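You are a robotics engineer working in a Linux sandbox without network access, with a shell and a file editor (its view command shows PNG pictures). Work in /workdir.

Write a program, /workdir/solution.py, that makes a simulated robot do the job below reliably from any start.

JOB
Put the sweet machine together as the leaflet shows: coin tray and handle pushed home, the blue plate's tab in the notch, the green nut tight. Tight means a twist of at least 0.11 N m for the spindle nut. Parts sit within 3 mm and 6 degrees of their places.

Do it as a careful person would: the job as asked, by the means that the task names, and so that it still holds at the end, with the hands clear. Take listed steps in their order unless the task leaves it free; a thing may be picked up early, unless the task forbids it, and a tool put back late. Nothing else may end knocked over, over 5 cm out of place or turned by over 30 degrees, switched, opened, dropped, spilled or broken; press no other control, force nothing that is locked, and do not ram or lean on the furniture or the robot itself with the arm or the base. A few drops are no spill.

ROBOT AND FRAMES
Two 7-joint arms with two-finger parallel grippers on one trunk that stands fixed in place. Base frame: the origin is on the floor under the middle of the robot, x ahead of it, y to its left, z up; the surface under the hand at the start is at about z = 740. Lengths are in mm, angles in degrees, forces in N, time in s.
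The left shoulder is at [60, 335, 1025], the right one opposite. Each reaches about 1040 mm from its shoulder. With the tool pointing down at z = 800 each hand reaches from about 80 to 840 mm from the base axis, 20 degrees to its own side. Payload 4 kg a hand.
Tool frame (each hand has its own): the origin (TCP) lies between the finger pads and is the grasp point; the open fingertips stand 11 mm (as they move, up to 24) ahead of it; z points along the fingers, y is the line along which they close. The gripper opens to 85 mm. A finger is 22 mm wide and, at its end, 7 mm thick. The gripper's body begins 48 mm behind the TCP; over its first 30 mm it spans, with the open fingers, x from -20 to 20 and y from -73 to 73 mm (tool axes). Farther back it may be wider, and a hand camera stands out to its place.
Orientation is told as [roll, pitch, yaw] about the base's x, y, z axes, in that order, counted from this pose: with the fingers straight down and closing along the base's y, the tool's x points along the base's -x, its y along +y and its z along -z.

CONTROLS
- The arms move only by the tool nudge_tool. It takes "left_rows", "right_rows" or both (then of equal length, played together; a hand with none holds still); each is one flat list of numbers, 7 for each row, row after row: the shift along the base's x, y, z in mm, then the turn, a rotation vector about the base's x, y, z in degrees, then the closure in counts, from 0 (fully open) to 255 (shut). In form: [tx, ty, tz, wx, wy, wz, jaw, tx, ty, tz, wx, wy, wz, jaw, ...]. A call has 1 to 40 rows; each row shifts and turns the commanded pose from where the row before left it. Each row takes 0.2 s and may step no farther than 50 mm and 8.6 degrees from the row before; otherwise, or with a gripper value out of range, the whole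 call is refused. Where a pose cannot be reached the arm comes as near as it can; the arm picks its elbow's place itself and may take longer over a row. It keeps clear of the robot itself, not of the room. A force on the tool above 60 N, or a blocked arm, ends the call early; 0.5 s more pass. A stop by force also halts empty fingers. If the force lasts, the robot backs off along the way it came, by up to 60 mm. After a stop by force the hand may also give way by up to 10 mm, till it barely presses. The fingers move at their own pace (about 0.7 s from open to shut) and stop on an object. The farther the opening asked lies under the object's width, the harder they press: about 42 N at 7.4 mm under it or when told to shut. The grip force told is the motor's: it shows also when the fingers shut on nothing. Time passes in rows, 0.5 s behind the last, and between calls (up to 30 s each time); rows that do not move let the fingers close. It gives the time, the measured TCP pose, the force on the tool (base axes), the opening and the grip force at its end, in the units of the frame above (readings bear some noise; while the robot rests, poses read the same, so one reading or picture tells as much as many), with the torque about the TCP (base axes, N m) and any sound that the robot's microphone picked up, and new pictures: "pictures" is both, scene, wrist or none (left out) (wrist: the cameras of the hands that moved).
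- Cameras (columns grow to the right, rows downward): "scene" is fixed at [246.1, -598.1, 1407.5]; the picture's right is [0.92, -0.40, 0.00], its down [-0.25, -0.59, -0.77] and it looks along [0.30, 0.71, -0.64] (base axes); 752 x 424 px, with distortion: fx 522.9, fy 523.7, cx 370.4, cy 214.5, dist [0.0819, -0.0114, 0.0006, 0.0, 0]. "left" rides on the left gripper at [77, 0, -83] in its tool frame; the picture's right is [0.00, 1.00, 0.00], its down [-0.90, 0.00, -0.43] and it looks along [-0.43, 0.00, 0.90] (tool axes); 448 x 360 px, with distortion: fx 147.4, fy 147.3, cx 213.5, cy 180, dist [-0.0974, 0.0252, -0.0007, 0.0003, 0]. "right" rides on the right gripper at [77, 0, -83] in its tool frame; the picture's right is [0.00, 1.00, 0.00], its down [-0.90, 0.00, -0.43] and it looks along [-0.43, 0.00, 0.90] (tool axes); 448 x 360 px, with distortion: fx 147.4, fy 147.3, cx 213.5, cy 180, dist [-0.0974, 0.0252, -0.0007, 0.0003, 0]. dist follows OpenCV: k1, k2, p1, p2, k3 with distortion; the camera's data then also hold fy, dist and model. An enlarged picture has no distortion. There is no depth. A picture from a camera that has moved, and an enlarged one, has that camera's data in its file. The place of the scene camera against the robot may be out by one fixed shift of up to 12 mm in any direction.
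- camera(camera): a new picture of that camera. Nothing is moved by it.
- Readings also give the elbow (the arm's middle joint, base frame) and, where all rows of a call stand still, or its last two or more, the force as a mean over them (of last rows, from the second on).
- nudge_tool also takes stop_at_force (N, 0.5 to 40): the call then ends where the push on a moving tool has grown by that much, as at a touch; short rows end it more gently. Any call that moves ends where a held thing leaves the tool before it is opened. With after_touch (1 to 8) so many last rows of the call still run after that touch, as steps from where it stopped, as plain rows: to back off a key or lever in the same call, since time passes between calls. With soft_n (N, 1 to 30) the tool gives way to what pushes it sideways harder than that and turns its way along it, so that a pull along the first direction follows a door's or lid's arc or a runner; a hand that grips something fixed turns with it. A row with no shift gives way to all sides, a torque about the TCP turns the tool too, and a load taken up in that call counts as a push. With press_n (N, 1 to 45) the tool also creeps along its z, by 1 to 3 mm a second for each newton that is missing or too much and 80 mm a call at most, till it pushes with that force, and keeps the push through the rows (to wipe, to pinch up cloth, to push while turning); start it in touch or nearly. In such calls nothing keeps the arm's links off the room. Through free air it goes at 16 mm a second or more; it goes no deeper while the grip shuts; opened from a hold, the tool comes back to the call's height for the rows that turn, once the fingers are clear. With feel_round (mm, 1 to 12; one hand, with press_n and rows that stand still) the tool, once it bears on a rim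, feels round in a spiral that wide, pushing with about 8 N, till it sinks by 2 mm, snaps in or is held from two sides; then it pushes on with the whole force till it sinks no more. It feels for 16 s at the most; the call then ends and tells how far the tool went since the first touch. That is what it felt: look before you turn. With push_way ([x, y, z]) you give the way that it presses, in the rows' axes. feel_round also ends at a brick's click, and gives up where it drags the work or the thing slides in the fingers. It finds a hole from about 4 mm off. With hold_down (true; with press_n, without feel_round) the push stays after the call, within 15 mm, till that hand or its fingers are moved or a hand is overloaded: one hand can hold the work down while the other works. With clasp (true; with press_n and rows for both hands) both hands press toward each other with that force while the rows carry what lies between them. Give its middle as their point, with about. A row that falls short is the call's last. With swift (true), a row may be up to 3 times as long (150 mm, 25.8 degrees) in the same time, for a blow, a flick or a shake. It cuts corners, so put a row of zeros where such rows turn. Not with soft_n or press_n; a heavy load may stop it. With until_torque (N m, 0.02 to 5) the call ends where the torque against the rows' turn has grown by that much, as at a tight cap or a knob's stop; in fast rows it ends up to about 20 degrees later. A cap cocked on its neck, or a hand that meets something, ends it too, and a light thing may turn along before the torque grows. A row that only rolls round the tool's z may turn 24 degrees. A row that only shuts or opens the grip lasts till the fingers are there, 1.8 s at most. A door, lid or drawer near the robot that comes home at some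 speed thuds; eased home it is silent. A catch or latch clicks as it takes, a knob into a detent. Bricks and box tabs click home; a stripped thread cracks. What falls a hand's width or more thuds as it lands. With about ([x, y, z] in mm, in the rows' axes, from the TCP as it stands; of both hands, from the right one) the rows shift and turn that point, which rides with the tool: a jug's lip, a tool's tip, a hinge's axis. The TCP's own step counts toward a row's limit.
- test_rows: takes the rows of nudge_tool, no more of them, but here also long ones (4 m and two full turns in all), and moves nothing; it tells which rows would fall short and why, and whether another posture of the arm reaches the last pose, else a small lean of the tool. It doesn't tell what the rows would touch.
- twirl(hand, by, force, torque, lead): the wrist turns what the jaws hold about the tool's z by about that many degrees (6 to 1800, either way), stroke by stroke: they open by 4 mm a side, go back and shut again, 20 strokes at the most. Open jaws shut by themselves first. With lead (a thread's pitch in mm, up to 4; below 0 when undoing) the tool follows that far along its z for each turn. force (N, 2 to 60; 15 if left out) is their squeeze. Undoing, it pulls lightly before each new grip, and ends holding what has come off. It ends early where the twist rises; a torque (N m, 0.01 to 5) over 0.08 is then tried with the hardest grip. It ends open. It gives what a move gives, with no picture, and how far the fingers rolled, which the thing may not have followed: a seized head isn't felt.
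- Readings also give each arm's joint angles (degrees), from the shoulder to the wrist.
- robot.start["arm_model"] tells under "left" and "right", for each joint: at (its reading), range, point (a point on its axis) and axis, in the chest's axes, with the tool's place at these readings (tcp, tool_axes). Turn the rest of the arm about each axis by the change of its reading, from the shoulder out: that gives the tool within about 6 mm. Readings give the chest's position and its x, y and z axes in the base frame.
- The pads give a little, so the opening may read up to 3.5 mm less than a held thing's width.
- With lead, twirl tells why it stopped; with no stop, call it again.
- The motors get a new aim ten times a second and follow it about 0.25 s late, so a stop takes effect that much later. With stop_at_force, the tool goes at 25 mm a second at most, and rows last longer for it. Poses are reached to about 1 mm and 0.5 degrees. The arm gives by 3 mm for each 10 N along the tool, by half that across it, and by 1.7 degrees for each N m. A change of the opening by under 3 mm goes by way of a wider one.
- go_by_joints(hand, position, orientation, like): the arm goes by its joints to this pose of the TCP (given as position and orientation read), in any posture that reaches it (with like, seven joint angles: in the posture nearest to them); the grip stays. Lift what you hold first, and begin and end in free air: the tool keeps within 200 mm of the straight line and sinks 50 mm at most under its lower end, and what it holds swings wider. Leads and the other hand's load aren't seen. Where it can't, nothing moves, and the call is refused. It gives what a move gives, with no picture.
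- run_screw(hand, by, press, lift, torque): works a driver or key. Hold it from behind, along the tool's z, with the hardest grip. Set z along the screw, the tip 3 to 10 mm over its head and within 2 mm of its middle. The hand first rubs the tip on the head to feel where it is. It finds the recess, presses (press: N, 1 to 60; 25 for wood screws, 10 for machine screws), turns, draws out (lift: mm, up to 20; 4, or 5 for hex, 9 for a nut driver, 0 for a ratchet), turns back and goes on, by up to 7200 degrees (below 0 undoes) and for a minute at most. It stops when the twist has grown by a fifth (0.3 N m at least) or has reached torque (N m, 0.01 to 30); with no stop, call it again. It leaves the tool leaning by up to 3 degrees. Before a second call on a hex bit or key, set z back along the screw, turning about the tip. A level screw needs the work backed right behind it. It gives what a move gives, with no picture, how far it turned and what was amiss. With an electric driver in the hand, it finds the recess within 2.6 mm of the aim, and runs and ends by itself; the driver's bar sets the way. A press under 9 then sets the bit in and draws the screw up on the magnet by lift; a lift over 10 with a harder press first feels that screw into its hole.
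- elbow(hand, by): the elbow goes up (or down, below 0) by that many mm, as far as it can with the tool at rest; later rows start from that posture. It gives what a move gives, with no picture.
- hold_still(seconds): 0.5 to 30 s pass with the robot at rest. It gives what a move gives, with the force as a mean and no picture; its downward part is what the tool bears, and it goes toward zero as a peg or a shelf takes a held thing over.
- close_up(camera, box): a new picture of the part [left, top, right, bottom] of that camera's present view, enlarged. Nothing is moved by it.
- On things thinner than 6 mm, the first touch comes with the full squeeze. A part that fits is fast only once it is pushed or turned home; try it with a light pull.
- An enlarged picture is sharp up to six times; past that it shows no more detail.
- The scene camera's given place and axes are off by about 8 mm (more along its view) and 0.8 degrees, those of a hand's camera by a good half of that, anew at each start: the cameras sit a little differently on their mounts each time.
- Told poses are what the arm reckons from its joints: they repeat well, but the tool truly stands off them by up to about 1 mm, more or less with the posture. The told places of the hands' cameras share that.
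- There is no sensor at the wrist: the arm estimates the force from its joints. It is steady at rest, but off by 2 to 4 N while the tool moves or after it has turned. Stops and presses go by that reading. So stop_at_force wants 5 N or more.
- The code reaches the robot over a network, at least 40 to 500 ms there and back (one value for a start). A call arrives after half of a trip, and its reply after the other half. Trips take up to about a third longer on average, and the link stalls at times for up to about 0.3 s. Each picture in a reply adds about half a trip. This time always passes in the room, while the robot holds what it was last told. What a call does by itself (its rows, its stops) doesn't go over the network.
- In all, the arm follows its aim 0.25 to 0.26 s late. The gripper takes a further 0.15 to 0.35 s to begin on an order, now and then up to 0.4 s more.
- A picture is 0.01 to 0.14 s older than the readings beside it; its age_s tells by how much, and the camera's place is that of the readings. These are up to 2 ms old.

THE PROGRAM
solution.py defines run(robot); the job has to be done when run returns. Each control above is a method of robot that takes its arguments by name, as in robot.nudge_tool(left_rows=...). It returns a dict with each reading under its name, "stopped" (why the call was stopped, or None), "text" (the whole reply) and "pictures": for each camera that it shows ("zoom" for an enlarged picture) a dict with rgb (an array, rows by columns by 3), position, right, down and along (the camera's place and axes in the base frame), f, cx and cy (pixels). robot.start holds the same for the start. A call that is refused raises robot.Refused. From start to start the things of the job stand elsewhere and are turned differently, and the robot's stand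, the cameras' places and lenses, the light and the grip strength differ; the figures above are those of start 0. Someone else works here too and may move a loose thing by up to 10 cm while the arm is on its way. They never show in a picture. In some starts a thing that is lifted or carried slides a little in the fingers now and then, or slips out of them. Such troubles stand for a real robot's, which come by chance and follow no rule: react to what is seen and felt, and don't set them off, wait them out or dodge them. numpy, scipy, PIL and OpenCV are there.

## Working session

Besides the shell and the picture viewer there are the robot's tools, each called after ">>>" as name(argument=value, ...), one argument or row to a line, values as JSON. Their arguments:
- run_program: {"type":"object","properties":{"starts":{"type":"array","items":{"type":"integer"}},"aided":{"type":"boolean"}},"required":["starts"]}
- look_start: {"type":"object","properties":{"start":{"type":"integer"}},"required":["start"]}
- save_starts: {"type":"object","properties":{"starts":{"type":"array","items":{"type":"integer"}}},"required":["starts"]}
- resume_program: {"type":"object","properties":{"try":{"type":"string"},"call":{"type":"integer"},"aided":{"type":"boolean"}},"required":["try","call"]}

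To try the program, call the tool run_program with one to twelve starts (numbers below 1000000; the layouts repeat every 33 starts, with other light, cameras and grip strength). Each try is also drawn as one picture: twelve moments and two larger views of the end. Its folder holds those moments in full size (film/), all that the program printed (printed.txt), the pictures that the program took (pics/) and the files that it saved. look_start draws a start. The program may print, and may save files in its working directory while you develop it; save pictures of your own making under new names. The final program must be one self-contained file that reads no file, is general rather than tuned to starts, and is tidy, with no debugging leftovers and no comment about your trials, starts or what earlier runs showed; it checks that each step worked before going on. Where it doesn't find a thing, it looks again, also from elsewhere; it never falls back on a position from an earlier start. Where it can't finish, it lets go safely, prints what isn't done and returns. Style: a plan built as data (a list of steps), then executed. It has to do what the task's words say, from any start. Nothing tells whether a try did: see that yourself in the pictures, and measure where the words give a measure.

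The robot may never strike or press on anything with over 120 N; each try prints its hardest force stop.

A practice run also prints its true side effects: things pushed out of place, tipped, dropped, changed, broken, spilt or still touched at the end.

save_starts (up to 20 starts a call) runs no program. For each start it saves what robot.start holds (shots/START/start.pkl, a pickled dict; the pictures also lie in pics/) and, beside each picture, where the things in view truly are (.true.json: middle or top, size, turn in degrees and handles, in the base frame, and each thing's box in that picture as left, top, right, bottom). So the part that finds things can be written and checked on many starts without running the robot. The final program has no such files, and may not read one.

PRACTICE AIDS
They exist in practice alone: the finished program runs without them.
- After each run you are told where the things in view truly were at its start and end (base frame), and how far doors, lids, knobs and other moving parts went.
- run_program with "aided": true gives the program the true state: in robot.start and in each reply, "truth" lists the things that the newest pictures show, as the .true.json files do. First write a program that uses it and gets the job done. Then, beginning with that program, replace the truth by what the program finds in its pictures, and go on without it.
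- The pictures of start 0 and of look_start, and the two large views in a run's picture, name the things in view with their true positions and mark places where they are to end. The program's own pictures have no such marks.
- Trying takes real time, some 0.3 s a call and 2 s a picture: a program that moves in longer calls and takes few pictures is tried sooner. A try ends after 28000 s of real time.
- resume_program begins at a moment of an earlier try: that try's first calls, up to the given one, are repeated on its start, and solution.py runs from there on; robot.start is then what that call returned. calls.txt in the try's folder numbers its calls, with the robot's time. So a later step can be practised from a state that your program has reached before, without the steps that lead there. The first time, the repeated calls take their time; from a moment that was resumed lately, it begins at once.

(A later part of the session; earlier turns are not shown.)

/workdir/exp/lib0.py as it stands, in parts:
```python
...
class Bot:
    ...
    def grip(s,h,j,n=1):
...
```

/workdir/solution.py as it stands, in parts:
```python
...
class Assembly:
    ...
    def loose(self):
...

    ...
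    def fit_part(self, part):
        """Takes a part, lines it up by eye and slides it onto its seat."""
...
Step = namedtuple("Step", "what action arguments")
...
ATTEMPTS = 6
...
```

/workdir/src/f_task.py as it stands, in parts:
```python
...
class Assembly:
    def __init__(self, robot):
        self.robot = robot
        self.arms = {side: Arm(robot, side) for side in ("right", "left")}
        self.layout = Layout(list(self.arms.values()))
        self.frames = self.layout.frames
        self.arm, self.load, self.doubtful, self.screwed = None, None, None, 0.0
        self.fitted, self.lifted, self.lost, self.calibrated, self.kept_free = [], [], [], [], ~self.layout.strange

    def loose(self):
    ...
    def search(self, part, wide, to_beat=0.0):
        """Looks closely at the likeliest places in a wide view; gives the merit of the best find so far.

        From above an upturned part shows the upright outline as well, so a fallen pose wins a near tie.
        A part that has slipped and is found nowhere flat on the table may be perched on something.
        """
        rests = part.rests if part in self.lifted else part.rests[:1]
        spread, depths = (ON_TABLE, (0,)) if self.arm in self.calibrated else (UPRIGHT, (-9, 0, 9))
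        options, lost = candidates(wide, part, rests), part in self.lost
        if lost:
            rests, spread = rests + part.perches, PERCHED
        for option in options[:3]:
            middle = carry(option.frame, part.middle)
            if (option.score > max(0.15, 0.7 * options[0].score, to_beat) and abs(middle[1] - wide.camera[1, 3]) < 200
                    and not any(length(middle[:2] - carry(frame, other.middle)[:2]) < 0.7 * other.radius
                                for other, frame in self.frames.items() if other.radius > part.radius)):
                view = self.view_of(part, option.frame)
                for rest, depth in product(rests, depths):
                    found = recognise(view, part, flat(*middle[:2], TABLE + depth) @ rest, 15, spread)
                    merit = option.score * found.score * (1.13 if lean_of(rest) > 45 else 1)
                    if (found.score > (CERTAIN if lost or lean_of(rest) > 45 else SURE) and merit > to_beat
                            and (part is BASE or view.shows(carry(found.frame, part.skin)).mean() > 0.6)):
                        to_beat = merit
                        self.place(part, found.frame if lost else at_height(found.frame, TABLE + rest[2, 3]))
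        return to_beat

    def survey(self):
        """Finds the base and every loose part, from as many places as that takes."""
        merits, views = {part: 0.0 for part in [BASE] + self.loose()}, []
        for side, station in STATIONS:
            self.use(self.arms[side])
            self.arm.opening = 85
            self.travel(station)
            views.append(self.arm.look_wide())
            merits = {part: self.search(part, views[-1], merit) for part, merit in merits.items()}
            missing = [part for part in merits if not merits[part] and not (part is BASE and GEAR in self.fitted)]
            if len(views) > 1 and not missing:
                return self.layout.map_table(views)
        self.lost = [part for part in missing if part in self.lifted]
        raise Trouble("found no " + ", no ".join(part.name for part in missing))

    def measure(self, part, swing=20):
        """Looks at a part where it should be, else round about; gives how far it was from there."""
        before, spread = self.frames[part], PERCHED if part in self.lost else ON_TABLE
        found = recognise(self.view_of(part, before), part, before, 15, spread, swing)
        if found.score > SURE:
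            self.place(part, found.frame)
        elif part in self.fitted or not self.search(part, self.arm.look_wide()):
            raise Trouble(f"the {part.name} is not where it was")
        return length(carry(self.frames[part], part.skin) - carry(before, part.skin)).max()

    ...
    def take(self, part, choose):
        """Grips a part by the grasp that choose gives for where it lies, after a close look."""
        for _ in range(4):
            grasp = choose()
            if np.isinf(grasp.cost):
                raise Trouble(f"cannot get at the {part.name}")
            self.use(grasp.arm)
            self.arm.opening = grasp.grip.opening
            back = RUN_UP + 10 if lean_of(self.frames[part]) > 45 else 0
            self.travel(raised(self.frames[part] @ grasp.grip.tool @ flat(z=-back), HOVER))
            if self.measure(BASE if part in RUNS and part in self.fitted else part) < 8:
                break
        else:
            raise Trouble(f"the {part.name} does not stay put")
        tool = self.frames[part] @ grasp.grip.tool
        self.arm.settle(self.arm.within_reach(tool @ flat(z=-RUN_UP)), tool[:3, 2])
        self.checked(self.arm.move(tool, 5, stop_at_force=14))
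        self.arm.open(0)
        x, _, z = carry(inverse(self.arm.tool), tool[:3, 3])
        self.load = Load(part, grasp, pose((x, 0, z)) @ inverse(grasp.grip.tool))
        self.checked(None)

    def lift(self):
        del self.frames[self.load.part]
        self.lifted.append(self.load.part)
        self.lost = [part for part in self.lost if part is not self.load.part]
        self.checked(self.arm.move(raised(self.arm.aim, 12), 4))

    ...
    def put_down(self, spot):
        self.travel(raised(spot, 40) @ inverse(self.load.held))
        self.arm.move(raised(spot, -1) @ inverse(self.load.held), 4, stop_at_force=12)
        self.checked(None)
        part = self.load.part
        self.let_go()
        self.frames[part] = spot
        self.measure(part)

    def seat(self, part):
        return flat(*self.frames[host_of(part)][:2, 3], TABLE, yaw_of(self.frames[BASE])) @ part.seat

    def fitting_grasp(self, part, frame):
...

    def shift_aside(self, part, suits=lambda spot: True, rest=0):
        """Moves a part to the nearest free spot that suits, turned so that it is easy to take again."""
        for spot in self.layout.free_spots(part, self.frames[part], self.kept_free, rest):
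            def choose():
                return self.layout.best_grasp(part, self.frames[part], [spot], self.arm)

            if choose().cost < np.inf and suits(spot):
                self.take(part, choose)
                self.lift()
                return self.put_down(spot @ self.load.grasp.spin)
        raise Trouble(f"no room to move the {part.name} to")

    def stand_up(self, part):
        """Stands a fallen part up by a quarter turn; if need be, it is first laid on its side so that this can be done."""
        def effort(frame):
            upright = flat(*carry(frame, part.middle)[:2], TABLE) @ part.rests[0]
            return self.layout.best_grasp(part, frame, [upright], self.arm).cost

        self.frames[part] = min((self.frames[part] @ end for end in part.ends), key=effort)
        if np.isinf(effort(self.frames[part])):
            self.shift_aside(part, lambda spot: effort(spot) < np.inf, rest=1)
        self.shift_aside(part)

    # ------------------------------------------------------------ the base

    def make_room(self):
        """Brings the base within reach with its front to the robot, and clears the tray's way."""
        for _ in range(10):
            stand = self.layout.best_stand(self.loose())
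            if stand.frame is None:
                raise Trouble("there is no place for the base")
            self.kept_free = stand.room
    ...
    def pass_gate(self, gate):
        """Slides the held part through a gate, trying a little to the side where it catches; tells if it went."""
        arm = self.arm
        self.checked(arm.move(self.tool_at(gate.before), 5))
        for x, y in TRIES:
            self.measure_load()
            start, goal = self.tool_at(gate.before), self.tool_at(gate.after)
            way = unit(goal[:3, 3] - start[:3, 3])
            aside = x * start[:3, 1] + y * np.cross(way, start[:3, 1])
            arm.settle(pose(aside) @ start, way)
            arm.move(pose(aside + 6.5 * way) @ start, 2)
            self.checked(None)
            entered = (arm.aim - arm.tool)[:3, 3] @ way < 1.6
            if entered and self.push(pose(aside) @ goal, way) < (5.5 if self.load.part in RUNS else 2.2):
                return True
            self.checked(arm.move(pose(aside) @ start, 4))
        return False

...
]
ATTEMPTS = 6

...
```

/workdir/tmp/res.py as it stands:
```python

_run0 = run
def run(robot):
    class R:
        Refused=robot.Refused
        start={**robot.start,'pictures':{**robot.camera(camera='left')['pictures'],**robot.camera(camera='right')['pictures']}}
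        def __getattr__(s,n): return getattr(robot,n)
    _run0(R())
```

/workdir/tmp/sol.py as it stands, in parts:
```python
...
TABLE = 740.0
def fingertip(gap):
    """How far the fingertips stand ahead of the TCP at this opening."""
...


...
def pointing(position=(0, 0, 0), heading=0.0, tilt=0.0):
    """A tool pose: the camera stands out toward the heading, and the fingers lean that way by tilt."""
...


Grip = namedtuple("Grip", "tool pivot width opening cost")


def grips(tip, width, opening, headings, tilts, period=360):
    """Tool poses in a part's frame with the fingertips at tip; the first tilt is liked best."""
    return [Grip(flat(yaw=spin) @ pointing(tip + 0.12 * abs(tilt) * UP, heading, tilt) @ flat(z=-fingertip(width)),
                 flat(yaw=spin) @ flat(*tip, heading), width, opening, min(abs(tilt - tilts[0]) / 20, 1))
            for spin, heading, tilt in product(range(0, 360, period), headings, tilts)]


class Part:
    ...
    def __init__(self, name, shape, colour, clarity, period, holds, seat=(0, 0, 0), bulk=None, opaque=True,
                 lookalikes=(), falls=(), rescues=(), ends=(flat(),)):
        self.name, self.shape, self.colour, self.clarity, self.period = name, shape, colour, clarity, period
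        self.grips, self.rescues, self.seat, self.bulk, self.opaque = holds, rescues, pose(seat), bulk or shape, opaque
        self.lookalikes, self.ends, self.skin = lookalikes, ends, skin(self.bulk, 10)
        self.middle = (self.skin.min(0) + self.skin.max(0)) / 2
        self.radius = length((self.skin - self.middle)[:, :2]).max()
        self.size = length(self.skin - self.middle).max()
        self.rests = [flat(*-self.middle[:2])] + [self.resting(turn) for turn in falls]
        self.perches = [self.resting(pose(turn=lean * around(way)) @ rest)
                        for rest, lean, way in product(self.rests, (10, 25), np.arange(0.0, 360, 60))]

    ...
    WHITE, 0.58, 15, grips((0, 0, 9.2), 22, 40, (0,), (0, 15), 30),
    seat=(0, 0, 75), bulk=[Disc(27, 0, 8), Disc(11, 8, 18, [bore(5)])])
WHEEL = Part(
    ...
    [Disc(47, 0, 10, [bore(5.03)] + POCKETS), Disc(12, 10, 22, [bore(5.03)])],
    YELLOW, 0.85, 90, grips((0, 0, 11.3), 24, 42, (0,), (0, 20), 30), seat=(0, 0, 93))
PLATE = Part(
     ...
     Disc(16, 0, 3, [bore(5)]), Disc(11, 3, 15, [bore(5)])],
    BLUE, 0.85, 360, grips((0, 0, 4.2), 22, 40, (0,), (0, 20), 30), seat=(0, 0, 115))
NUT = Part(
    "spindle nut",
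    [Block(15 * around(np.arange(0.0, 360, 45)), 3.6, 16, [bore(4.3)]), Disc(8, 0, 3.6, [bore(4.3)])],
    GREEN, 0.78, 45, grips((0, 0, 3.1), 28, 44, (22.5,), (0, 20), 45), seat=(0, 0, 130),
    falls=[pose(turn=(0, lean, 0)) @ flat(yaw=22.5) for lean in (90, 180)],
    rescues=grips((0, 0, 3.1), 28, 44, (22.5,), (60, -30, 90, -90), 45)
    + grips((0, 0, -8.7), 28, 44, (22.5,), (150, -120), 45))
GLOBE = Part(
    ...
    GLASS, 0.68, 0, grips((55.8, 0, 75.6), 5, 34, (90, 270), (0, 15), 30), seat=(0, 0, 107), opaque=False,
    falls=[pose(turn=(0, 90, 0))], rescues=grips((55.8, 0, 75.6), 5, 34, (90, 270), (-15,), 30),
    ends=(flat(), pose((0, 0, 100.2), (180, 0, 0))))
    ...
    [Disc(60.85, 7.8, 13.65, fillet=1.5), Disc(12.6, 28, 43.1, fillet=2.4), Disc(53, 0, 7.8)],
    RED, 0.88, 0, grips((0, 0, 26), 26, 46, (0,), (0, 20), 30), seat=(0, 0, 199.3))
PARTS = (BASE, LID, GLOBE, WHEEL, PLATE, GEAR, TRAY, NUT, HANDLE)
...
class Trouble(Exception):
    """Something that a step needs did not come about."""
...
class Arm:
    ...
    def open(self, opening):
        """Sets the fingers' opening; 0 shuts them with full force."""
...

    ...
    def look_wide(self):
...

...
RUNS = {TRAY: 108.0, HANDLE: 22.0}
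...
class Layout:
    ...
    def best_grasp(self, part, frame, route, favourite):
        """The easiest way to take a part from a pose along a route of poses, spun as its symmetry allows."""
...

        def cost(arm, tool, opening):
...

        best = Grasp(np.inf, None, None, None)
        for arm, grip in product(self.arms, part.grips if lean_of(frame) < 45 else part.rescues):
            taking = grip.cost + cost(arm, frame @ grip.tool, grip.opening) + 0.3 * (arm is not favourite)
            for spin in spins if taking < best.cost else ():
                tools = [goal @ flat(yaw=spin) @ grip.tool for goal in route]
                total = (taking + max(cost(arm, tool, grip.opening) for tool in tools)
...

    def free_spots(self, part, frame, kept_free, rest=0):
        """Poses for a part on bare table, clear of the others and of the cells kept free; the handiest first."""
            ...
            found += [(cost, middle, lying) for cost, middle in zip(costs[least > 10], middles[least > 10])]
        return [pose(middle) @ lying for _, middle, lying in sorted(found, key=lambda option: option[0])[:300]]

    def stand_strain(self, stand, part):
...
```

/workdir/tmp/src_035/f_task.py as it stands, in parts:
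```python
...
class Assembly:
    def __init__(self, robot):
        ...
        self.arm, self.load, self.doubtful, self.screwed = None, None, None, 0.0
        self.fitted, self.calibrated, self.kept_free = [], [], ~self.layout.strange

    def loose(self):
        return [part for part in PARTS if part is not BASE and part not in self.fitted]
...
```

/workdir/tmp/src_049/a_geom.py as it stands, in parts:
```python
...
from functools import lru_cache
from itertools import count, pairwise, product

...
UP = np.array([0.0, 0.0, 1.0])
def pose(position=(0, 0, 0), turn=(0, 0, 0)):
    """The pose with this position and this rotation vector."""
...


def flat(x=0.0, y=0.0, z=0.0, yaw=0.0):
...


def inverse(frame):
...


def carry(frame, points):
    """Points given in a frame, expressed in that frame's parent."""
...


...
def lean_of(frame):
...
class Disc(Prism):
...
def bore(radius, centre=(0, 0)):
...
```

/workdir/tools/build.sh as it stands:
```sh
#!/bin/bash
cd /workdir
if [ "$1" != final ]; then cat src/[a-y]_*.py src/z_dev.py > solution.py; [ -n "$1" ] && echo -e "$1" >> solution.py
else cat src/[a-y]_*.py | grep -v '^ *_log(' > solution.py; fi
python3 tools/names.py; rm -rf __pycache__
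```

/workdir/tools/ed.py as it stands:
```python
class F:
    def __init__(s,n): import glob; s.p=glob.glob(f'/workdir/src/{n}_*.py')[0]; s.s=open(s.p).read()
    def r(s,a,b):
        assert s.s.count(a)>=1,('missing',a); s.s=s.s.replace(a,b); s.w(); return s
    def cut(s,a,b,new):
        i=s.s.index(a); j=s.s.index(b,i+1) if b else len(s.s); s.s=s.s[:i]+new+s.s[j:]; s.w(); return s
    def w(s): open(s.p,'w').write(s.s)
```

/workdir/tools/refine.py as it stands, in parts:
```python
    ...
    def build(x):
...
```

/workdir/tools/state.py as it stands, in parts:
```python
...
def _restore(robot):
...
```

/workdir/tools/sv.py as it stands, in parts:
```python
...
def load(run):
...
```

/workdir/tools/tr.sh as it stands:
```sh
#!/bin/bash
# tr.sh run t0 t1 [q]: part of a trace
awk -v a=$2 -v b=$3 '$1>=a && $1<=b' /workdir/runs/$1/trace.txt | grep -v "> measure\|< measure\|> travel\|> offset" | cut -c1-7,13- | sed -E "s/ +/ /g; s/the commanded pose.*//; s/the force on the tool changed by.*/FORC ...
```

View /workdir/tmp/a.png

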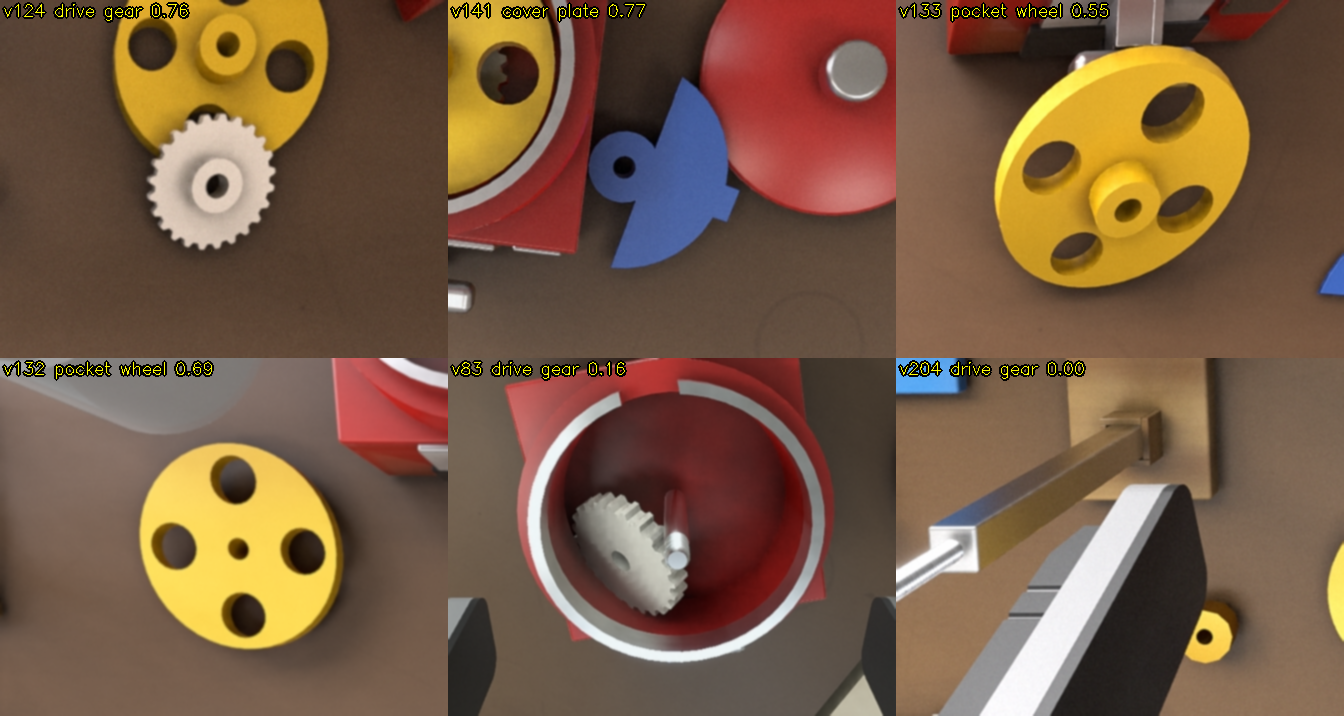

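```bash
cd /workdir; tools/tr.sh 052_start103 515 571 | grep -v "> lift\|> draw\|> push" | awk '/FIT/{k=$4; if(k==last)next; last=k} {print}' | tail -34 | cut -c1-165
```

```text
 537.8 323 . n r 5 [0.2 -0.2 -0.7] -> [577.1 95.4 811.1] [0.1 18.2 152.3] e [0.8 0.6 -0] F [1 1 -1] Tz -0.21 g 44 41 
 539.4 324 . n r 5 [-0.8 -0.6 0] -> [576.2 94.5 810.9] [0.1 18.2 152.3] e [-0.1 -0.3 -0.2] F [0 1 -1] Tz -0.09 g 44 41 
 541 325 . n r 5 [5.9 -2.7 0.2] -> [581.9 92 811.6] [0.1 18.2 152.3] e [-0.2 0.2 0.5] F [0 0 1] Tz 0.01 g 44 41 
 542.7 326 . n r 5 [13.3 -6.9 0] {saf12} -> [587.9 90.4 811.9] [0.1 17.6 152.5] e [-7.5 5.5 0.8] F [-1 1 -0] Tz -0.18 g 44 41 row 5 (right hand): FORCE
 542.7 326 < push 5.71
 544.2 327 . n r 5 [-11.6 4.4 -0.8] -> [576 94.9 810.5] [0.1 18.1 152.6] e [-0.3 0.1 -0.6] F [-0 1 -0] Tz -0.11 g 44 42 
 544.2 328 FIT v111 wing handle 1.23 [589.2 87.4 785.4] y-117.6 l0.1 n5 TRUE d[4.1 -1.6] y-118 l8 z779
 544.2 328 HELD wing handle [3.40 0.56 1.19] [-0 -0 0.1]
 546.9 329 . n r 5 [0 -0.1 -2] -> [576.3 94.8 808.6] [0.1 18.1 152.6] e [-0.1 0.1 -0.5] F [-1 0 -0] Tz -0.12 g 44 42 
 548.4 330 . n r 5 [0.1 -0.1 0.5] -> [576.5 94.5 809] [0.1 18.1 152.6] e [0.1 -0.2 -0.1] F [-0 0 -1] Tz -0.12 g 44 42 
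 550.1 331 . n r 5 [5.6 -2.8 0.1] -> [581.8 91.7 809.1] [0.1 18.1 152.6] e [-0.3 0 -0] F [0 -0 -1] Tz -0.09 g 44 41 
 551.8 332 . n r 5 [13.3 -6.9 0] {saf12} -> [587.6 90.5 808.9] [0.2 17.4 152.7] e [-7.9 5.7 -0.2] F [-1 1 -1] Tz -0.06 g 44 42 row 5 (right hand): FORCE
 551.8 332 < push 6.11
 553.1 333 . n r 4 [-11.2 4.2 0.2] -> [577.4 94.4 809.5] [0.2 17.9 152.6] e [1 -0.3 0.4] F [1 -0 -0] Tz 0 g 44 42 
 553.1 334 FIT v112 wing handle 1.26 [590.4 86.8 784.3] y-117.6 l0.2 n5 TRUE d[3.3 -2.2] y-117 l8 z778
 553.1 334 HELD wing handle [3.36 0.68 1.18] [-0 -0 0.1]
 555.8 335 . n r 5 [-0.6 -1.3 2] -> [576.8 92.8 811.2] [0.2 17.9 152.6] e [1.1 -0.6 0.1] F [1 1 -1] Tz -0.08 g 44 42 
 557.2 336 . n r 4 [4.7 -2.4 -0.1] -> [580.9 90.2 810.8] [0.2 17.9 152.6] e [-0.6 -0.2 -0.3] F [0 1 -1] Tz -0.16 g 44 41 
 558.7 337 . n r 5 [13.3 -6.9 0] {saf12} -> [587 88.8 810.3] [0.2 17.2 152.9] e [-7.8 5.4 -0.8] F [-10 2 1] Tz 0.15 g 44 41 
 558.7 337 < push 5.91
 560.7 338 . n r 7 [-19.1 9.9 0] -> [575.3 93.8 811.2] [0.2 17.9 152.6] e [-0.4 0.4 0.1] F [0 -1 1] Tz 0.25 g 44 42 
 560.7 339 FIT v113 wing handle 1.28 [588.4 86.1 786] y-117.6 l0.2 n5 TRUE d[3.4 -1.9] y-117 l8 z779
 560.7 339 HELD wing handle [3.53 0.71 1.24] [-0 -0 0.1]
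 563.4 340 . n r 6 [0.2 0.8 -3.7] -> [575.1 94.8 807.4] [0.2 17.9 152.6] e [-0.9 0.6 -0] F [1 -1 2] Tz 0.12 g 44 42 
 565 341 . n r 5 [6.6 -3.6 0] -> [582.1 91.1 807.3] [0.2 17.9 152.6] e [0.4 -0.1 -0.1] F [1 -1 3] Tz 0.19 g 44 41 
 566.7 342 . n r 5 [13.3 -6.9 0] {saf12} -> [587.7 89.6 806.7] [0.3 17.2 152.8] e [-7.3 5.3 -0.7] F [-2 -0 -1] Tz -0.07 g 44 42 row 5 (right hand): FORCE
 566.7 342 < push 5.47
 566.7 342 < pass_gate True
 566.7 342 > let_go
 567.8 343 . n r 1 [0 0 0] -> [588.2 89.3 806.9] [0.3 17.2 152.8] e [0.5 -0.3 0.2] F [-1 -0 -2] Tz -0.06 g 61.7 0 
 569.8 344 . n r 7 [-14.3 7.7 52.5] -> [573.3 97.1 859.4] [0.3 17.2 152.8] e [-0.1 -0.2 0.2] F [-0 -1 -3] Tz 0.01 g 61.7 0 
 569.8 344 > keep_home wing handle
 569.8 344 > is_home wing handle (0,0,0) 1.50
 569.8 344 > face wing handle
```

```bash
cd /workdir; tools/tr.sh 052_start103 470 537 | grep -v "> lift\|> draw\|> push" | awk '/FIT/{k=$4; if(k==last&&n++>0)next; if(k!=last)n=0; last=k} {print}' | awk '/> fit_part wing/{p=1} p' | head -34 | cut -c1-165; python3 tools/sv.py 052_start103 108 111 raw 111 115
```

```text
(no output)
```

View /workdir/tmp/a.png

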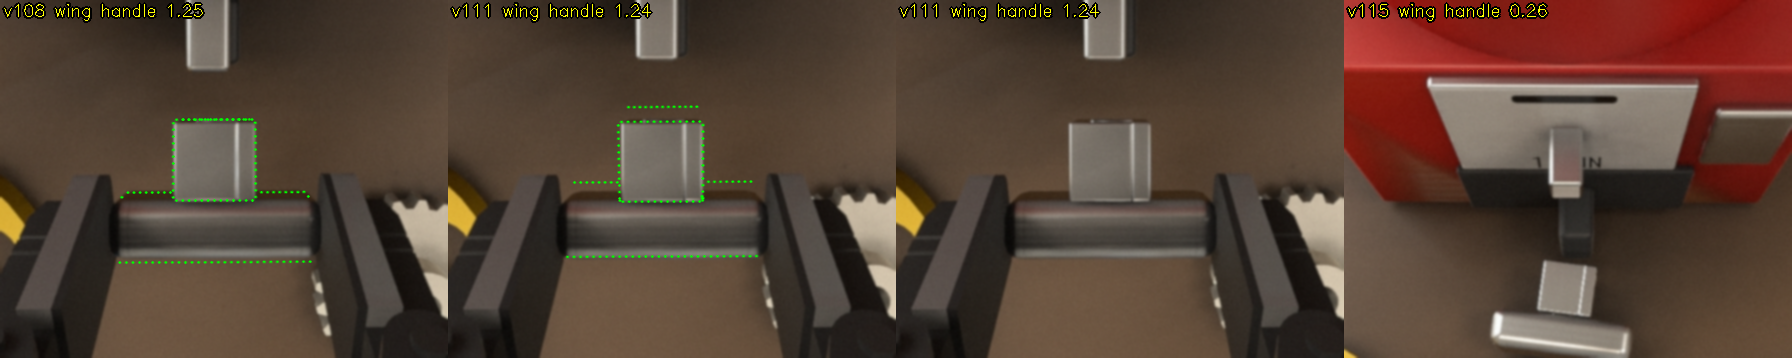

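```bash
cd /workdir; t=$(grep -m1 "> fit_part wing" runs/052_start103/trace.txt | awk '{print $1}'); tools/tr.sh 052_start103 $t 537 | grep -v "> lift\|> draw\|> push" | awk '/> fit_part wing/{p=1} p' | awk '/FIT/{if($4==last){s=s" "$7; next} else {if(s)print s; last=$4; s=$0; next}} {if(s)print s; s=""; print}' | head -30 | cut -c1-235; grep -c "< push" runs/04[4-9]*/trace.txt runs/052*/trace.txt | awk -F: '{printf "%s ", $2}'
```

```text
 409.7 243 > fit_part wing handle
 409.7 243 > shift_aside wing handle .
 409.7 243 > take wing handle .
 415.9 245 . n l 17 [-54.3 370.3 164.9] -> [471.2 490.1 1010.3] [-0.2 0.2 -179.7] e [1.2 0.1 0.3] F [-0 -3 -2] Tz 0 g 84.9 0 
 421.1 247 . n r 21 [140 455.6 -189.4] -> [608.6 -33.8 820.1] [-0.2 -20.1 78.4] e [-1.4 0.6 -0.5] F [-0 -2 1] Tz -0.02 g 62 0 
 421.1 248 FIT v97 wing handle 1.40 [609.5 -35.1 740] y167.9 l0 n3 TRUE d[1.5 -2] y168 l0 z740
 424 249 . n r 10 [-2.9 -11.9 -24.9] -> [606.4 -45.9 796.1] [-0.1 -20 77.9] e [-0.7 0.4 0.4] F [0 -4 1] Tz 0.1 g 62 0 
 425.5 250 . n r 5 [0.7 -0.4 -0.4] -> [606.2 -46.2 795.7] [-0.1 -20 77.9] e [-0.9 0.1 -0] F [0 -4 1] Tz -0.06 g 62 0 
 427.1 251 . n r 5 [0.9 -0.1 0] -> [607.7 -46.4 795.7] [-0.1 -20 77.9] e [0.6 -0.1 -0] F [1 -4 1] Tz 0.09 g 62 0 
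 429.2 252 . n r 8 [1.7 10.8 -30.1] {saf14} -> [608.3 -35.4 765] [-0.1 -20 77.9] e [-1.1 0.2 -0.6] F [0 1 2] Tz -0.13 g 62 0 
 431.1 253 . n r 1 [0 0 0] -> [608.6 -35.4 765] [-0.1 -20 77.9] e [-0.8 0.2 -0.6] F [-0 0 2] Tz -0.09 g 44 42 
 432.7 254 . n r 5 [0 0 12] -> [609.5 -35.1 777.5] [-0.1 -20 77.9] e [0.1 0.5 -0.1] F [-1 1 -1] Tz -0.21 g 44 42 
 432.7 254 > put_down [544.1 -52 740] y-90 l0.0
 437.6 256 . n r 21 [-64.8 -16.4 27.3] -> [544.3 -52.1 804.7] [0 -19.8 179.9] e [-0.2 -0.1 -0.3] F [-3 3 -2] Tz 0.06 g 44 42 
 440.5 257 . n r 12 [0 0 -41] {saf12} -> [544.9 -51.8 764.9] [0 -19.8 179.9] e [0.4 0.2 0.9] F [-1 -1 4] Tz -0.09 g 44 42 
 440.5 257 > let_go
 441.7 258 . n r 1 [0 0 0] -> [544.4 -52.1 764.2] [0 -19.8 179.9] e [-0.1 -0.1 0.2] F [-1 0 0] Tz -0.1 g 61.7 0 
 443.6 259 . n r 7 [18.8 0 51.7] -> [562.6 -52.1 815.8] [0 -19.8 179.9] e [-0.8 -0.1 0.1] F [1 -0 0] Tz -0.07 g 61.7 0 
 443.6 260 FIT v98 wing handle 1.34 [544.3 -52.8 740] y-90.8 l0 n3 TRUE d[2.2 -0.8] y-90 l0 z740
 443.6 260 > take wing handle .
 446.4 262 . n r 9 [-30.6 -0.6 4.3] -> [532.6 -52.7 819.8] [-0.1 17.9 179.1] e [-0.1 -0.1 -0.2] F [0 -1 1] Tz 0.2 g 61.7 0 
 446.4 263 FIT v99 wing handle 1.14 [544 -52.8 740] y-88.1 l0 n3 TRUE d[1.9 -0.8] y-90 l0 z740
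 449 264 . n r 9 [-10.1 -0.9 -24.6] -> [522.5 -53.9 795.2] [0 17.9 -178.2] e [-0.1 -0.4 -0.2] F [0 -1 1] Tz 0.04 g 61.7 0 
 451.1 265 . n r 8 [10 0.7 -30.2] {saf14} -> [532 -53.1 765] [0 17.9 -178.2] e [-0.5 0.1 -0] F [2 1 1] Tz 0.11 g 61.7 0 
 453 266 . n r 1 [0 0 0] -> [531.9 -53.1 765.1] [-0.1 17.9 -178.2] e [-0.6 0.1 0.1] F [2 1 0] Tz 0.11 g 44 41 
 454.5 267 . n r 5 [0 0 12] -> [532.4 -52.4 777.2] [-0.1 17.9 -178.2] e [-0.1 0.8 0.2] F [1 0 -1] Tz 0.13 g 44 42 
 454.5 267 > bring
 457.6 269 . n r 12 [28.9 155 78.1] -> [561.2 102.4 855.3] [-0.1 17.9 152.7] e [-0.2 0.6 0.2] F [1 0 0] Tz 0.05 g 44 42 
 457.6 270 FIT v100 base 0.96 [675.8 41.4 740.1] y-117.5 l0 n3 TRUE d[0.9 -0.4] y-117 l0 z740
 457.6 271 FIT v101 wing handle 1.50 [572.3 95.9 830.1] y-117.7 l0.1 n5 TRUE d[1.2 -1.1] y-118 l0 z830 1.36
9 9 9 9 9 9 4 0 9 9 9 9 9 10 9 9 9 9 9 9 9 9 9 9 9 9 9 9 9 9 9 7 9 9 11 2 4 14 3 2 3 9 
```

```bash
cd /workdir; tools/tr.sh 052_start103 457.6 537 | grep -v "> lift\|> draw\|> push" | awk '/FIT/{if($4==last){s=s" "$7; next} else {if(s)print s; last=$4; s=$0; next}} {if(s)print s; s=""; print}' | grep "FIT\|HELD\|saf\|push" | head -32 | cut -c1-150; tools/tr.sh 052_start103 457.7 470 | grep " \. n" | cut -c1-130
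```

```text
 457.6 270 FIT v100 base 0.96 [675.8 41.4 740.1] y-117.5 l0 n3 TRUE d[0.9 -0.4] y-117 l0 z740
 457.6 271 FIT v101 wing handle 1.50 [572.3 95.9 830.1] y-117.7 l0.1 n5 TRUE d[1.2 -1.1] y-118 l0 z830 1.36
 457.6 271 HELD wing handle [1.23 0.74 0.49] [-0.1 -0 0.5]
 463.1 275 FIT v102 wing handle 1.24 [589.6 86 784.9] y-117.1 l0.2 n5 TRUE d[2.6 -1] y-117 l4 z782 1.33
 463.1 275 HELD wing handle [2.52 0.54 0.91] [-0.1 -0 0.3]
 468.7 279 FIT v103 wing handle 1.27 [590.9 86.5 784.7] y-116.9 l0.1 n5 TRUE d[3.9 -1.5] y-117 l9 z778 1.23
 468.7 279 HELD wing handle [3.34 0.73 1.17] [-0 -0 0]
 474.4 282 . n r 5 [13.3 -6.9 0] {saf12} -> [587.9 90.7 809.1] [0.1 17.2 153] e [-7.3 6.5 -0.1] F [-10 5 -0] Tz -0.03 g 44 42 
 474.4 282 < push 6.01
 476.4 284 FIT v104 wing handle 1.22 [589.2 87.4 784.7] y-117.3 l0 n5 TRUE d[4.1 -1.6] y-117 l8 z778 1.24
 476.4 284 HELD wing handle [3.40 0.53 1.19] [0 -0 -0]
 485.7 289 . n r 5 [13.3 -6.9 0] {saf12} -> [587.5 89.9 810.7] [0.1 17.2 153] e [-7.6 5.8 -0.3] F [-11 4 1] Tz -0.02 g 44 41 
 485.7 289 < push 5.93
 487.6 291 FIT v105 wing handle 1.28 [589.4 86.7 786.1] y-117.4 l0.1 n5 TRUE d[3.4 -2.3] y-117 l8 z780 1.26
 487.6 291 HELD wing handle [3.47 0.54 1.21] [-0 -0 0.1]
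 496.6 296 . n r 5 [13.3 -6.9 0] {saf12} -> [586.9 88.9 809.7] [0.2 17.3 152.9] e [-7.7 5.5 -0.4] F [-1 1 -2] Tz 0.05 g 44 41 row 5 (right hand): FORC
 496.6 296 < push 5.93
 498.2 298 FIT v106 wing handle 1.25 [589.3 85.5 784.8] y-117.4 l0.2 n5 TRUE d[4.2 -1.5] y-117 l9 z778 1.24
 498.2 298 HELD wing handle [3.59 0.48 1.25] [-0 -0 0.1]
 507.3 303 . n r 5 [13.3 -6.9 0] {saf12} -> [587.9 90.6 808.7] [0.2 17.3 152.8] e [-7.3 5.8 -1.4] F [-9 3 1] Tz -0.02 g 44 42 
 507.3 303 < push 5.69
 509.2 305 FIT v107 wing handle 1.21 [589.5 87.9 784.5] y-117.6 l0.1 n5 TRUE d[3.5 -2] y-118 l8 z778 1.27
 509.2 305 HELD wing handle [3.42 0.47 1.20] [-0 -0 0.1]
 516.8 309 . n r 5 [13.3 -6.9 0] {saf12} -> [586.9 89.4 808.1] [0.2 17.3 152.8] e [-8.1 5.4 -0.2] F [-2 0 0] Tz 0.1 g 44 42 row 5 (right hand): FORCE
 516.8 309 < push 6.20
 518.2 311 FIT v108 wing handle 1.26 [590.1 85.7 783.8] y-117.4 l0.3 n5 TRUE d[4.1 -2.3] y-117 l9 z777 1.25
 518.2 311 HELD wing handle [3.55 0.52 1.24] [-0.1 -0 0.2]
 523.9 314 . n r 5 [13.3 -6.9 0] {saf12} -> [587.1 89.5 811.6] [0.2 17.6 153.1] e [-7.8 5.4 -0.3] F [-11 1 2] Tz 0 g 44 41 
 523.9 314 < push 5.94
 525.8 316 FIT v109 wing handle 1.19 [588.8 86 786.8] y-117.5 l0.2 n5 TRUE d[3.8 -1.9] y-117 l8 z780 1.16
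 525.8 316 HELD wing handle [3.73 0.80 1.30] [-0.1 -0 0.2]
 531.7 319 . n r 5 [13.3 -6.9 0] {saf12} -> [586.9 88.9 808.9] [0.3 17.5 153.1] e [-7.6 5.2 -0.2] F [-11 3 0] Tz -0.11 g 44 41 
 460.8 272 . n r 3 [13.1 -6.9 -33] -> [574.2 94.8 822.1] [0.1 17.8 153.1] e [-0.3 -0.1 -0] F [1 1 -1] Tz 0.05 g 44 42 
 462.1 273 . n r 4 [0 0 -12] -> [573.9 94.7 809.9] [0.1 17.8 153.1] e [-0.6 -0.2 -0.2] F [1 2 -1] Tz -0.01 g 44 42 
 463.1 274 . n r 2 [3.5 -1.8 0] -> [577.3 92.9 810.1] [0.1 17.8 153.2] e [-0.8 -0.1 -0] F [1 1 -2] Tz 0 g 44 42 
 465.9 276 . n r 6 [-1.3 0.5 0] -> [576 93.8 810] [0.1 17.9 153.2] e [-0.8 0.3 -0.1] F [1 1 -2] Tz 0.01 g 44 41 
 467.5 277 . n r 5 [6.6 -3.3 0.1] -> [581.4 92 810.4] [0.1 17.7 153.2] e [-1.2 1.5 0.3] F [-2 2 -0] Tz 0.16 g 44 41 
 468.7 278 . n r 3 [-5.8 3 0] -> [577.9 94 809.9] [0.1 17.9 153.1] e [1.1 0.5 -0.2] F [2 1 -1] Tz 0.14 g 44 41 
```

```bash
cd /workdir; for p in "wing handle" "coin tray"; do echo $p; for f in runs/04[3-9]*/trace.txt runs/052*/trace.txt; do awk -v p="$p" '/> fit_part/{on=index($0,p)} on&&/< push/{printf "%s\n",$NF}' $f; done | sort -n | tr '\n' ' '; echo; for f in runs/03[0-9]*/trace.txt runs/04[3-9]*/trace.txt runs/052*/trace.txt; do awk -v p="$p" -v f=$f '/FIT/{l=$(NF-1); z=$NF; fz=$(NF-8)} /HELD/&&index($0,p){x=substr($7,2)+0; if(x>2||x<-2) {split(f,a,"/"); s=a[2]" x="x" "l" "z" fit "fz}} END{if(s)print s}' $f; done; done
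```

```text
wing handle
-1.37 -1.13 -1.08 -1.05 -1.00 -0.95 -0.91 -0.89 -0.89 -0.82 -0.77 -0.76 -0.76 -0.75 -0.73 -0.71 -0.71 -0.70 -0.70 -0.67 -0.61 -0.60 -0.57 -0.55 -0.54 -0.51 -0.49 -0.42 -0.34 -0.33 -0.31 -0.24 -0.22 -0.15 -0.11 -0.07 -0.06 0.02 0.15 0.26 0.31 1.10 5.47 5.65 5.69 5.71 5.91 5.93 5.93 5.94 6.01 6.11 6.20 11.02 11.79 
043_start34 x=2.17 l0 z785 fit y-119.2
052_start103 x=3.53 l8 z779 fit y-117.5
coin tray
-1.02 -0.68 -0.64 -0.52 -0.52 -0.49 -0.49 -0.46 -0.46 -0.45 -0.31 -0.30 -0.30 -0.27 -0.26 -0.25 -0.23 -0.22 -0.12 -0.07 -0.06 -0.05 -0.05 0.02 0.02 0.06 0.07 0.07 0.07 0.19 0.22 0.23 0.30 0.33 0.43 0.46 0.48 0.57 0.75 1.04 1.58 
030_start16 x=-2.65 l0 z746 fit y-102.2
043_start42 x=-2.14 l4 z740 fit y-95.5
044_start42 x=-2.08 l0 z746 fit y-95.2
047_start51 x=2.08 l0 z797 fit y-117.0
```

```bash
cd /workdir; cat > /tmp/e.py <<'EOF'
from ed import F
b=F('b')
b.r('''Grip = namedtuple("Grip", "tool pivot width opening cost")
''','''# Tool is where the fingers shut and hold is where they then are, both in the part's frame.
Grip = namedtuple("Grip", "tool hold pivot width opening cost")
''')
b.r('''    return [Grip(flat(yaw=spin) @ pointing(tip + 0.12 * abs(tilt) * UP, heading, tilt) @ flat(z=-fingertip(width)),
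                 flat(yaw=spin) @ flat(*tip, heading), width, opening, min(abs(tilt - tilts[0]) / 20, 1))
            for spin, heading, tilt in product(range(0, 360, period), headings, tilts)]
''','''    def grip(spin, heading, tilt):
        rise = 0.12 * abs(tilt) if abs(tilt) <= 90 else 0
        tool = flat(yaw=spin) @ pointing(tip + rise * UP, heading, tilt) @ flat(z=-fingertip(width))
        return Grip(tool, tool, flat(yaw=spin) @ flat(*tip, heading), width, opening, min(abs(tilt - tilts[0]) / 20, 1))

    return list(starmap(grip, product(range(0, 360, period), headings, tilts)))


def edge_grips(tip, width, opening, slant):
    """Grips with one finger under the edge of an upturned disc, which swings into line with the fingers."""
    def tool(spin, heading, lean):
        return flat(yaw=spin) @ pose(tip, (0, lean, 0)) @ pointing(heading=heading) @ flat(z=-fingertip(width))

    return [Grip(tool(spin, heading, 90 + slant), tool(spin, heading, 90), None, width, opening, 0)
            for spin, heading in product(range(0, 360, 30), (90, 270))]


def leaning(axis, *leans):
    return [pose(turn=lean * np.array(axis)) for lean in leans]
''')
b.r('''    seat=(0, 0, 75), bulk=[Disc(27, 0, 8), Disc(11, 8, 18, [bore(5)])])''',
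'''    seat=(0, 0, 75), bulk=[Disc(27, 0, 8), Disc(11, 8, 18, [bore(5)])],
    falls=leaning((0, 1, 0), 55, 180), rescues=grips((-9, 0, 7), 55, 74, (0,), (-118,), 30))''')
b.r('''(0, 20), 30), seat=(0, 0, 93))''','''(0, 20), 30), seat=(0, 0, 93),
    falls=leaning((0, 1, 0), -30, 180), rescues=edge_grips((32, 0, 3), 10, 28, 32))''')
b.r('''(0, 20), 30), seat=(0, 0, 115))''','''(0, 20), 30), seat=(0, 0, 115),
    falls=leaning((1, 0, 0), -50, 168), rescues=grips((0, 4, 2), 32, 48, (270,), (-105,))
    + grips((0, -3, 8), 32, 48, (90, 270), (180, 160, -160)))''')
b.r('''    falls=[pose(turn=(0, lean, 0)) @ flat(yaw=22.5) for lean in (90, 180)],
    rescues=grips((0, 0, 3.1), 28, 44, (22.5,), (60, -30, 90, -90), 45)
    + grips((0, 0, -8.7), 28, 44, (22.5,), (150, -120), 45))''','''    falls=[turn @ flat(yaw=22.5) for turn in leaning((0, 1, 0), 90, 180)],
    rescues=grips((0, 0, 3.1), 28, 44, (22.5,), (60, -30, 90, -90), 45)
    + grips((0, 0, 9.3), 28, 44, (22.5,), (150,), 45) + grips((0, 0, 5.7), 28, 44, (22.5,), (-120,), 45))''')
b.r("falls=[pose(turn=(0, 90, 0))]","falls=leaning((0, 1, 0), 90)")
b.r('''seat=(0, 0, 199.3))''','''seat=(0, 0, 199.3),
    falls=leaning((0, 1, 0), -30, 180), rescues=edge_grips((46, 0, 8), 16, 40, 25))''')
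e=F('e')
e.r("part.grips if lean_of(frame) < 45 else part.rescues):","part.grips + (part.rescues if lean_of(frame) > 45 else [])):")
e.r("goal @ flat(yaw=spin) @ grip.tool for goal","goal @ flat(yaw=spin) @ grip.hold for goal")
e.r('''        return [pose(middle) @ lying for _, middle, lying in sorted(found, key=lambda option: option[0])[:300]]
''','''        found.sort(key=lambda option: option[0])
        return [pose(middle) @ lying for _, middle, lying in found[:60] + found[60:3000:20]]
''')
b.r("self.grips, self.rescues, self.seat, self.bulk, self.opaque = holds, rescues, pose(seat), bulk or shape, opaque","self.grips, self.rescues, self.seat = holds, list(rescues), pose(seat)\n        self.bulk, self.opaque = bulk or shape, opaque")
f=F('f')
f.r("(5.5 if self.load.part in RUNS else 2.2)","(3.5 if self.load.part in RUNS else 2.2)")
f.r("pose((x, 0, z)) @ inverse(grasp.grip.tool))","pose((x, 0, z)) @ inverse(grasp.grip.hold))")
f.r("(1.13 if lean_of(rest) > 45 else 1)","(1.13 if part is NUT and lean_of(rest) > 45 else 1)")
f.r("From above an upturned part shows","From above an upturned nut shows")
f.r('''        elif part in self.fitted or not self.search(part, self.arm.look_wide()):
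''','''        elif part in self.fitted or not self.search(part, self.arm.look_wide()):
            self.lost |= self.lifted & {part}
''')
f.r('''        self.lost = [part for part in missing if part in self.lifted]
''','''        self.lost |= self.lifted & set(missing)
''')
f.r('''        self.lifted.append(self.load.part)
        self.lost = [part for part in self.lost if part is not self.load.part]
''','''        self.lifted.add(self.load.part)
        self.lost.discard(self.load.part)
''')
f.r('''        self.fitted, self.lifted, self.lost, self.calibrated, self.kept_free = [], [], [], [], ~self.layout.strange
''','''        self.fitted, self.calibrated, self.kept_free = [], [], ~self.layout.strange
        self.lifted, self.lost = set(), set()
''')
f.r('''        self.frames[part] = spot
        self.measure(part)
''','''        self.frames[part] = spot
        if lean_of(spot) < 1:
            self.measure(part)
        else:
            self.survey()
''')
f.r('''    def shift_aside(self, part, suits=lambda spot: True, rest=0):''','''    def shift_aside(self, part, suits=lambda spot: True, rests=(0,)):''')
f.r('''        for spot in self.layout.free_spots(part, self.frames[part], self.kept_free, rest):''','''        for spot in chain(*(self.layout.free_spots(part, self.frames[part], self.kept_free, rest) for rest in rests)):''')
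import re
s=open('/workdir/src/f_task.py').read()
a=s.index('    def stand_up'); z=s.index('    # ------------------------------------------------------------ the base')
s=s[:a]+'''    def stand_up(self, part):
        """Brings a fallen part upright, by way of its other rests where one grip cannot do it."""
        def effort(frame):
            goals = [flat(*carry(frame, part.middle)[:2], TABLE, yaw) @ rest
                     for rest, yaw in product(part.rests, (90, 180, 270)) if lean_of(rest) < lean_of(frame) - 60]
            return min((self.layout.best_grasp(part, frame, [goal], self.arm).cost for goal in goals), default=0)

        self.frames[part] = min((self.frames[part] @ end for end in part.ends), key=effort)
        for _ in part.rests:
            self.shift_aside(part, lambda spot: effort(spot) < np.inf, range(len(part.rests)))
            if lean_of(self.frames[part]) < 45:
                return
        raise Trouble(f"the {part.name} does not come upright")

'''+s[z:]
s=s.replace("ATTEMPTS = 6","ATTEMPTS = 8")
open('/workdir/src/f_task.py','w').write(s)
EOF
cd tools; PYTHONPATH=.:$PYTHONPATH python3 /tmp/e.py; cd ..; grep -n "import" src/a_geom.py; sed -i 's/from itertools import count, pairwise, product/from itertools import chain, count, pairwise, product, starmap/' src/a_geom.py; tools/build.sh; grep -n -A6 "def yaw_of\|def lean_of\|^def skin" src/a_geom.py | head -40
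```

```text
7:from collections import namedtuple
8:from contextlib import suppress
9:from functools import lru_cache
10:from itertools import count, pairwise, product
12:import cv2
13:import numpy as np
14:from scipy.spatial.transform import Rotation
46:def yaw_of(frame):
47-    return np.degrees(np.arctan2(frame[1, 0], frame[0, 0]))
48-
49-
50:def lean_of(frame):
51-    return np.degrees(np.arccos(np.clip(frame[2, 2], -1, 1)))
52-
53-
54-def wrap(angle, period=360.0):
55-    return (angle + period / 2) % period - period / 2
56-
--
223:def skin(solids, pitch):
224-    """Points spread over the sides and faces of a shape."""
225-    found = []
226-    for solid in solids:
227-        rim, _, outward = solid.outline(np.zeros(3), pitch, 0, 1)
228-        rim = rim[outward[:, 2] < 0]
229-        if isinstance(solid, Block):
```

```bash
cd /workdir; cat > /tmp/e.py <<'EOF'
from ed import F
b=F('b')
b.r("-50, 168)","-50, -168)")
b.r("product(range(0, 360, 30), (90, 270))]","product(range(15, 360, 30), (90, 270))]")
F('f').r("self.lost |= self.lifted & {part}","self.lost |= self.lifted.intersection([part], self.loose())")
EOF
cd tools; PYTHONPATH=.:$PYTHONPATH python3 /tmp/e.py; cd ..; cat > tools/mk.sh <<'EOF'
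#!/bin/bash
# mk.sh RUN "part name" CONST [extra python]: a program that recovers that part and fits it
cd /workdir; tools/build.sh
(echo "_run1=_run"; python3 tools/state.py $1 "$2" 2>/dev/null; cat <<E2
def _run(robot):
    global PLAN, Assembly, ATTEMPTS
    S=Assembly.survey; Assembly.survey=lambda s:None
    job=_restore(robot); Assembly.survey=S; P=$3
    job.arm=min(job.arms.values(),key=lambda a:abs(a.tool[1,3])); job.lifted={*job.fitted,P}; job.doubtful=P; job.frames.pop(P)
    def fail(job,state=[0]):
        state[0]+=1
        if state[0]==1: raise Trouble('slipped')
        job.fit_part(P)
    PLAN=[Step('test',fail,())]; ATTEMPTS=5
    $4
    Assembly=lambda r:job
    _run1(robot)
E2
cat tmp/res.py) >> solution.py; python3 -c "import solution"
grep LETGO runs/$1/trace.txt | tail -1 | awk '{print "call",$3+1}'
EOF
cat > tools/brief.sh <<'EOF'
#!/bin/bash
# brief.sh RUN t0 t1: trace with the best fit of each view and no survey detail
/workdir/tools/tr.sh $1 $2 $3 | awk '/> survey/{sv=1} /> fit_part|> shift|> take|TROUBLE/{sv=0} /FIT/{for(i=5;i<9;i++) if($i ~ /^[01]\.[0-9][0-9]$/) sc=$i+0; if($4==last){if(sc>best){best=sc;s=$0}; next} if(s&&(best>0.6||!psv))print s; last=$4; best=sc; s=$0; psv=sv; next} {if(s&&(best>0.6||!psv))print s; s=""; if(!(sv&&/ \. [ng] /))print}' | grep -v "> lift\|> draw\|> push\|> free_hand\|> face\|seating\|> let_go\|> bring"
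EOF
chmod +x tools/*.sh; tools/mk.sh 052_start106 "pocket wheel" WHEEL
```

```text
call 278
```

>>> resume_program(
  try="052_start106",
  call=278,
  aided=true,
)

```text
start 106: the program ran to its end; ended at 665 s after 103 calls; force stops 0; side effects: none; picture: runs/053_start106/film.png
truly, at the start (base frame, mm): sweet machine base middle [675.0, -70.0, 813.0], turned -90.0 degrees; coin tray middle [460.0, -16.0, 753.0], turned -171.0 degrees; wing handle middle [572.0, -177.0, 748.0], turned -87.0 degrees; drive gear middle [407.0, 112.0, 749.0], turned -3.0 degrees; pocket wheel middle [520.0, 109.0, 751.0], turned -95.0 degrees; cover plate middle [554.0, -274.0, 747.0], turned 75.0 degrees; sweet machine globe middle [700.0, 101.0, 790.0], turned 27.0 degrees; sweet machine lid middle [693.0, -247.0, 761.0], turned -92.0 degrees; spindle nut middle [503.0, -142.0, 748.0], turned -74.0 degrees; square post middle [590.0, 230.0, 841.0], turned -90.0 degrees; small soy sauce bottle middle [635.0, -410.0, 801.0], turned 3.0 degrees; bottle cap middle [532.0, -430.0, 749.0], turned 90.0 degrees; brass thumb nut middle [485.0, 200.0, 748.0], turned 90.0 degrees; brass thumb nut middle [450.0, 260.0, 748.0], turned 90.0 degrees; square post middle [670.0, 230.0, 841.0], turned -90.0 degrees; small fish sauce bottle middle [710.0, -410.0, 801.0], turned 10.0 degrees
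truly, at the end (base frame, mm): sweet machine base middle [675.0, -70.0, 813.0], turned -90.0 degrees; coin tray middle [652.0, -70.0, 758.0], turned -90.0 degrees; wing handle middle [605.0, -70.0, 792.0], turned -89.0 degrees; drive gear middle [685.0, -70.0, 824.0], turned -5.0 degrees; pocket wheel middle [684.0, -71.0, 844.0], turned 0.0 degrees; cover plate middle [554.0, -274.0, 747.0], turned 75.0 degrees; sweet machine globe middle [700.0, 102.0, 790.0], turned 27.0 degrees; sweet machine lid middle [693.0, -247.0, 761.0], turned -92.0 degrees; spindle nut middle [503.0, -142.0, 748.0], turned -74.0 degrees; sweet machine leaflet middle [899.0, -76.0, 953.0], turned -90.0 degrees; bottle cap middle [544.0, -490.0, 749.0], turned 90.0 degrees; bottle cap middle [532.0, -550.0, 749.0], turned 90.0 degrees; bottle cap middle [532.0, -430.0, 749.0], turned 90.0 degrees; small cooking oil bottle middle [635.0, -485.0, 801.0], turned -16.0 degrees; small soy sauce bottle middle [635.0, -410.0, 801.0], turned 3.0 degrees; square post middle [670.0, 230.0, 841.0], turned -90.0 degrees
test: slipped
test: the pocket wheel is not firm in the fingers
The sweet machine is put together.
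t 663.7 real 360 views 34
```

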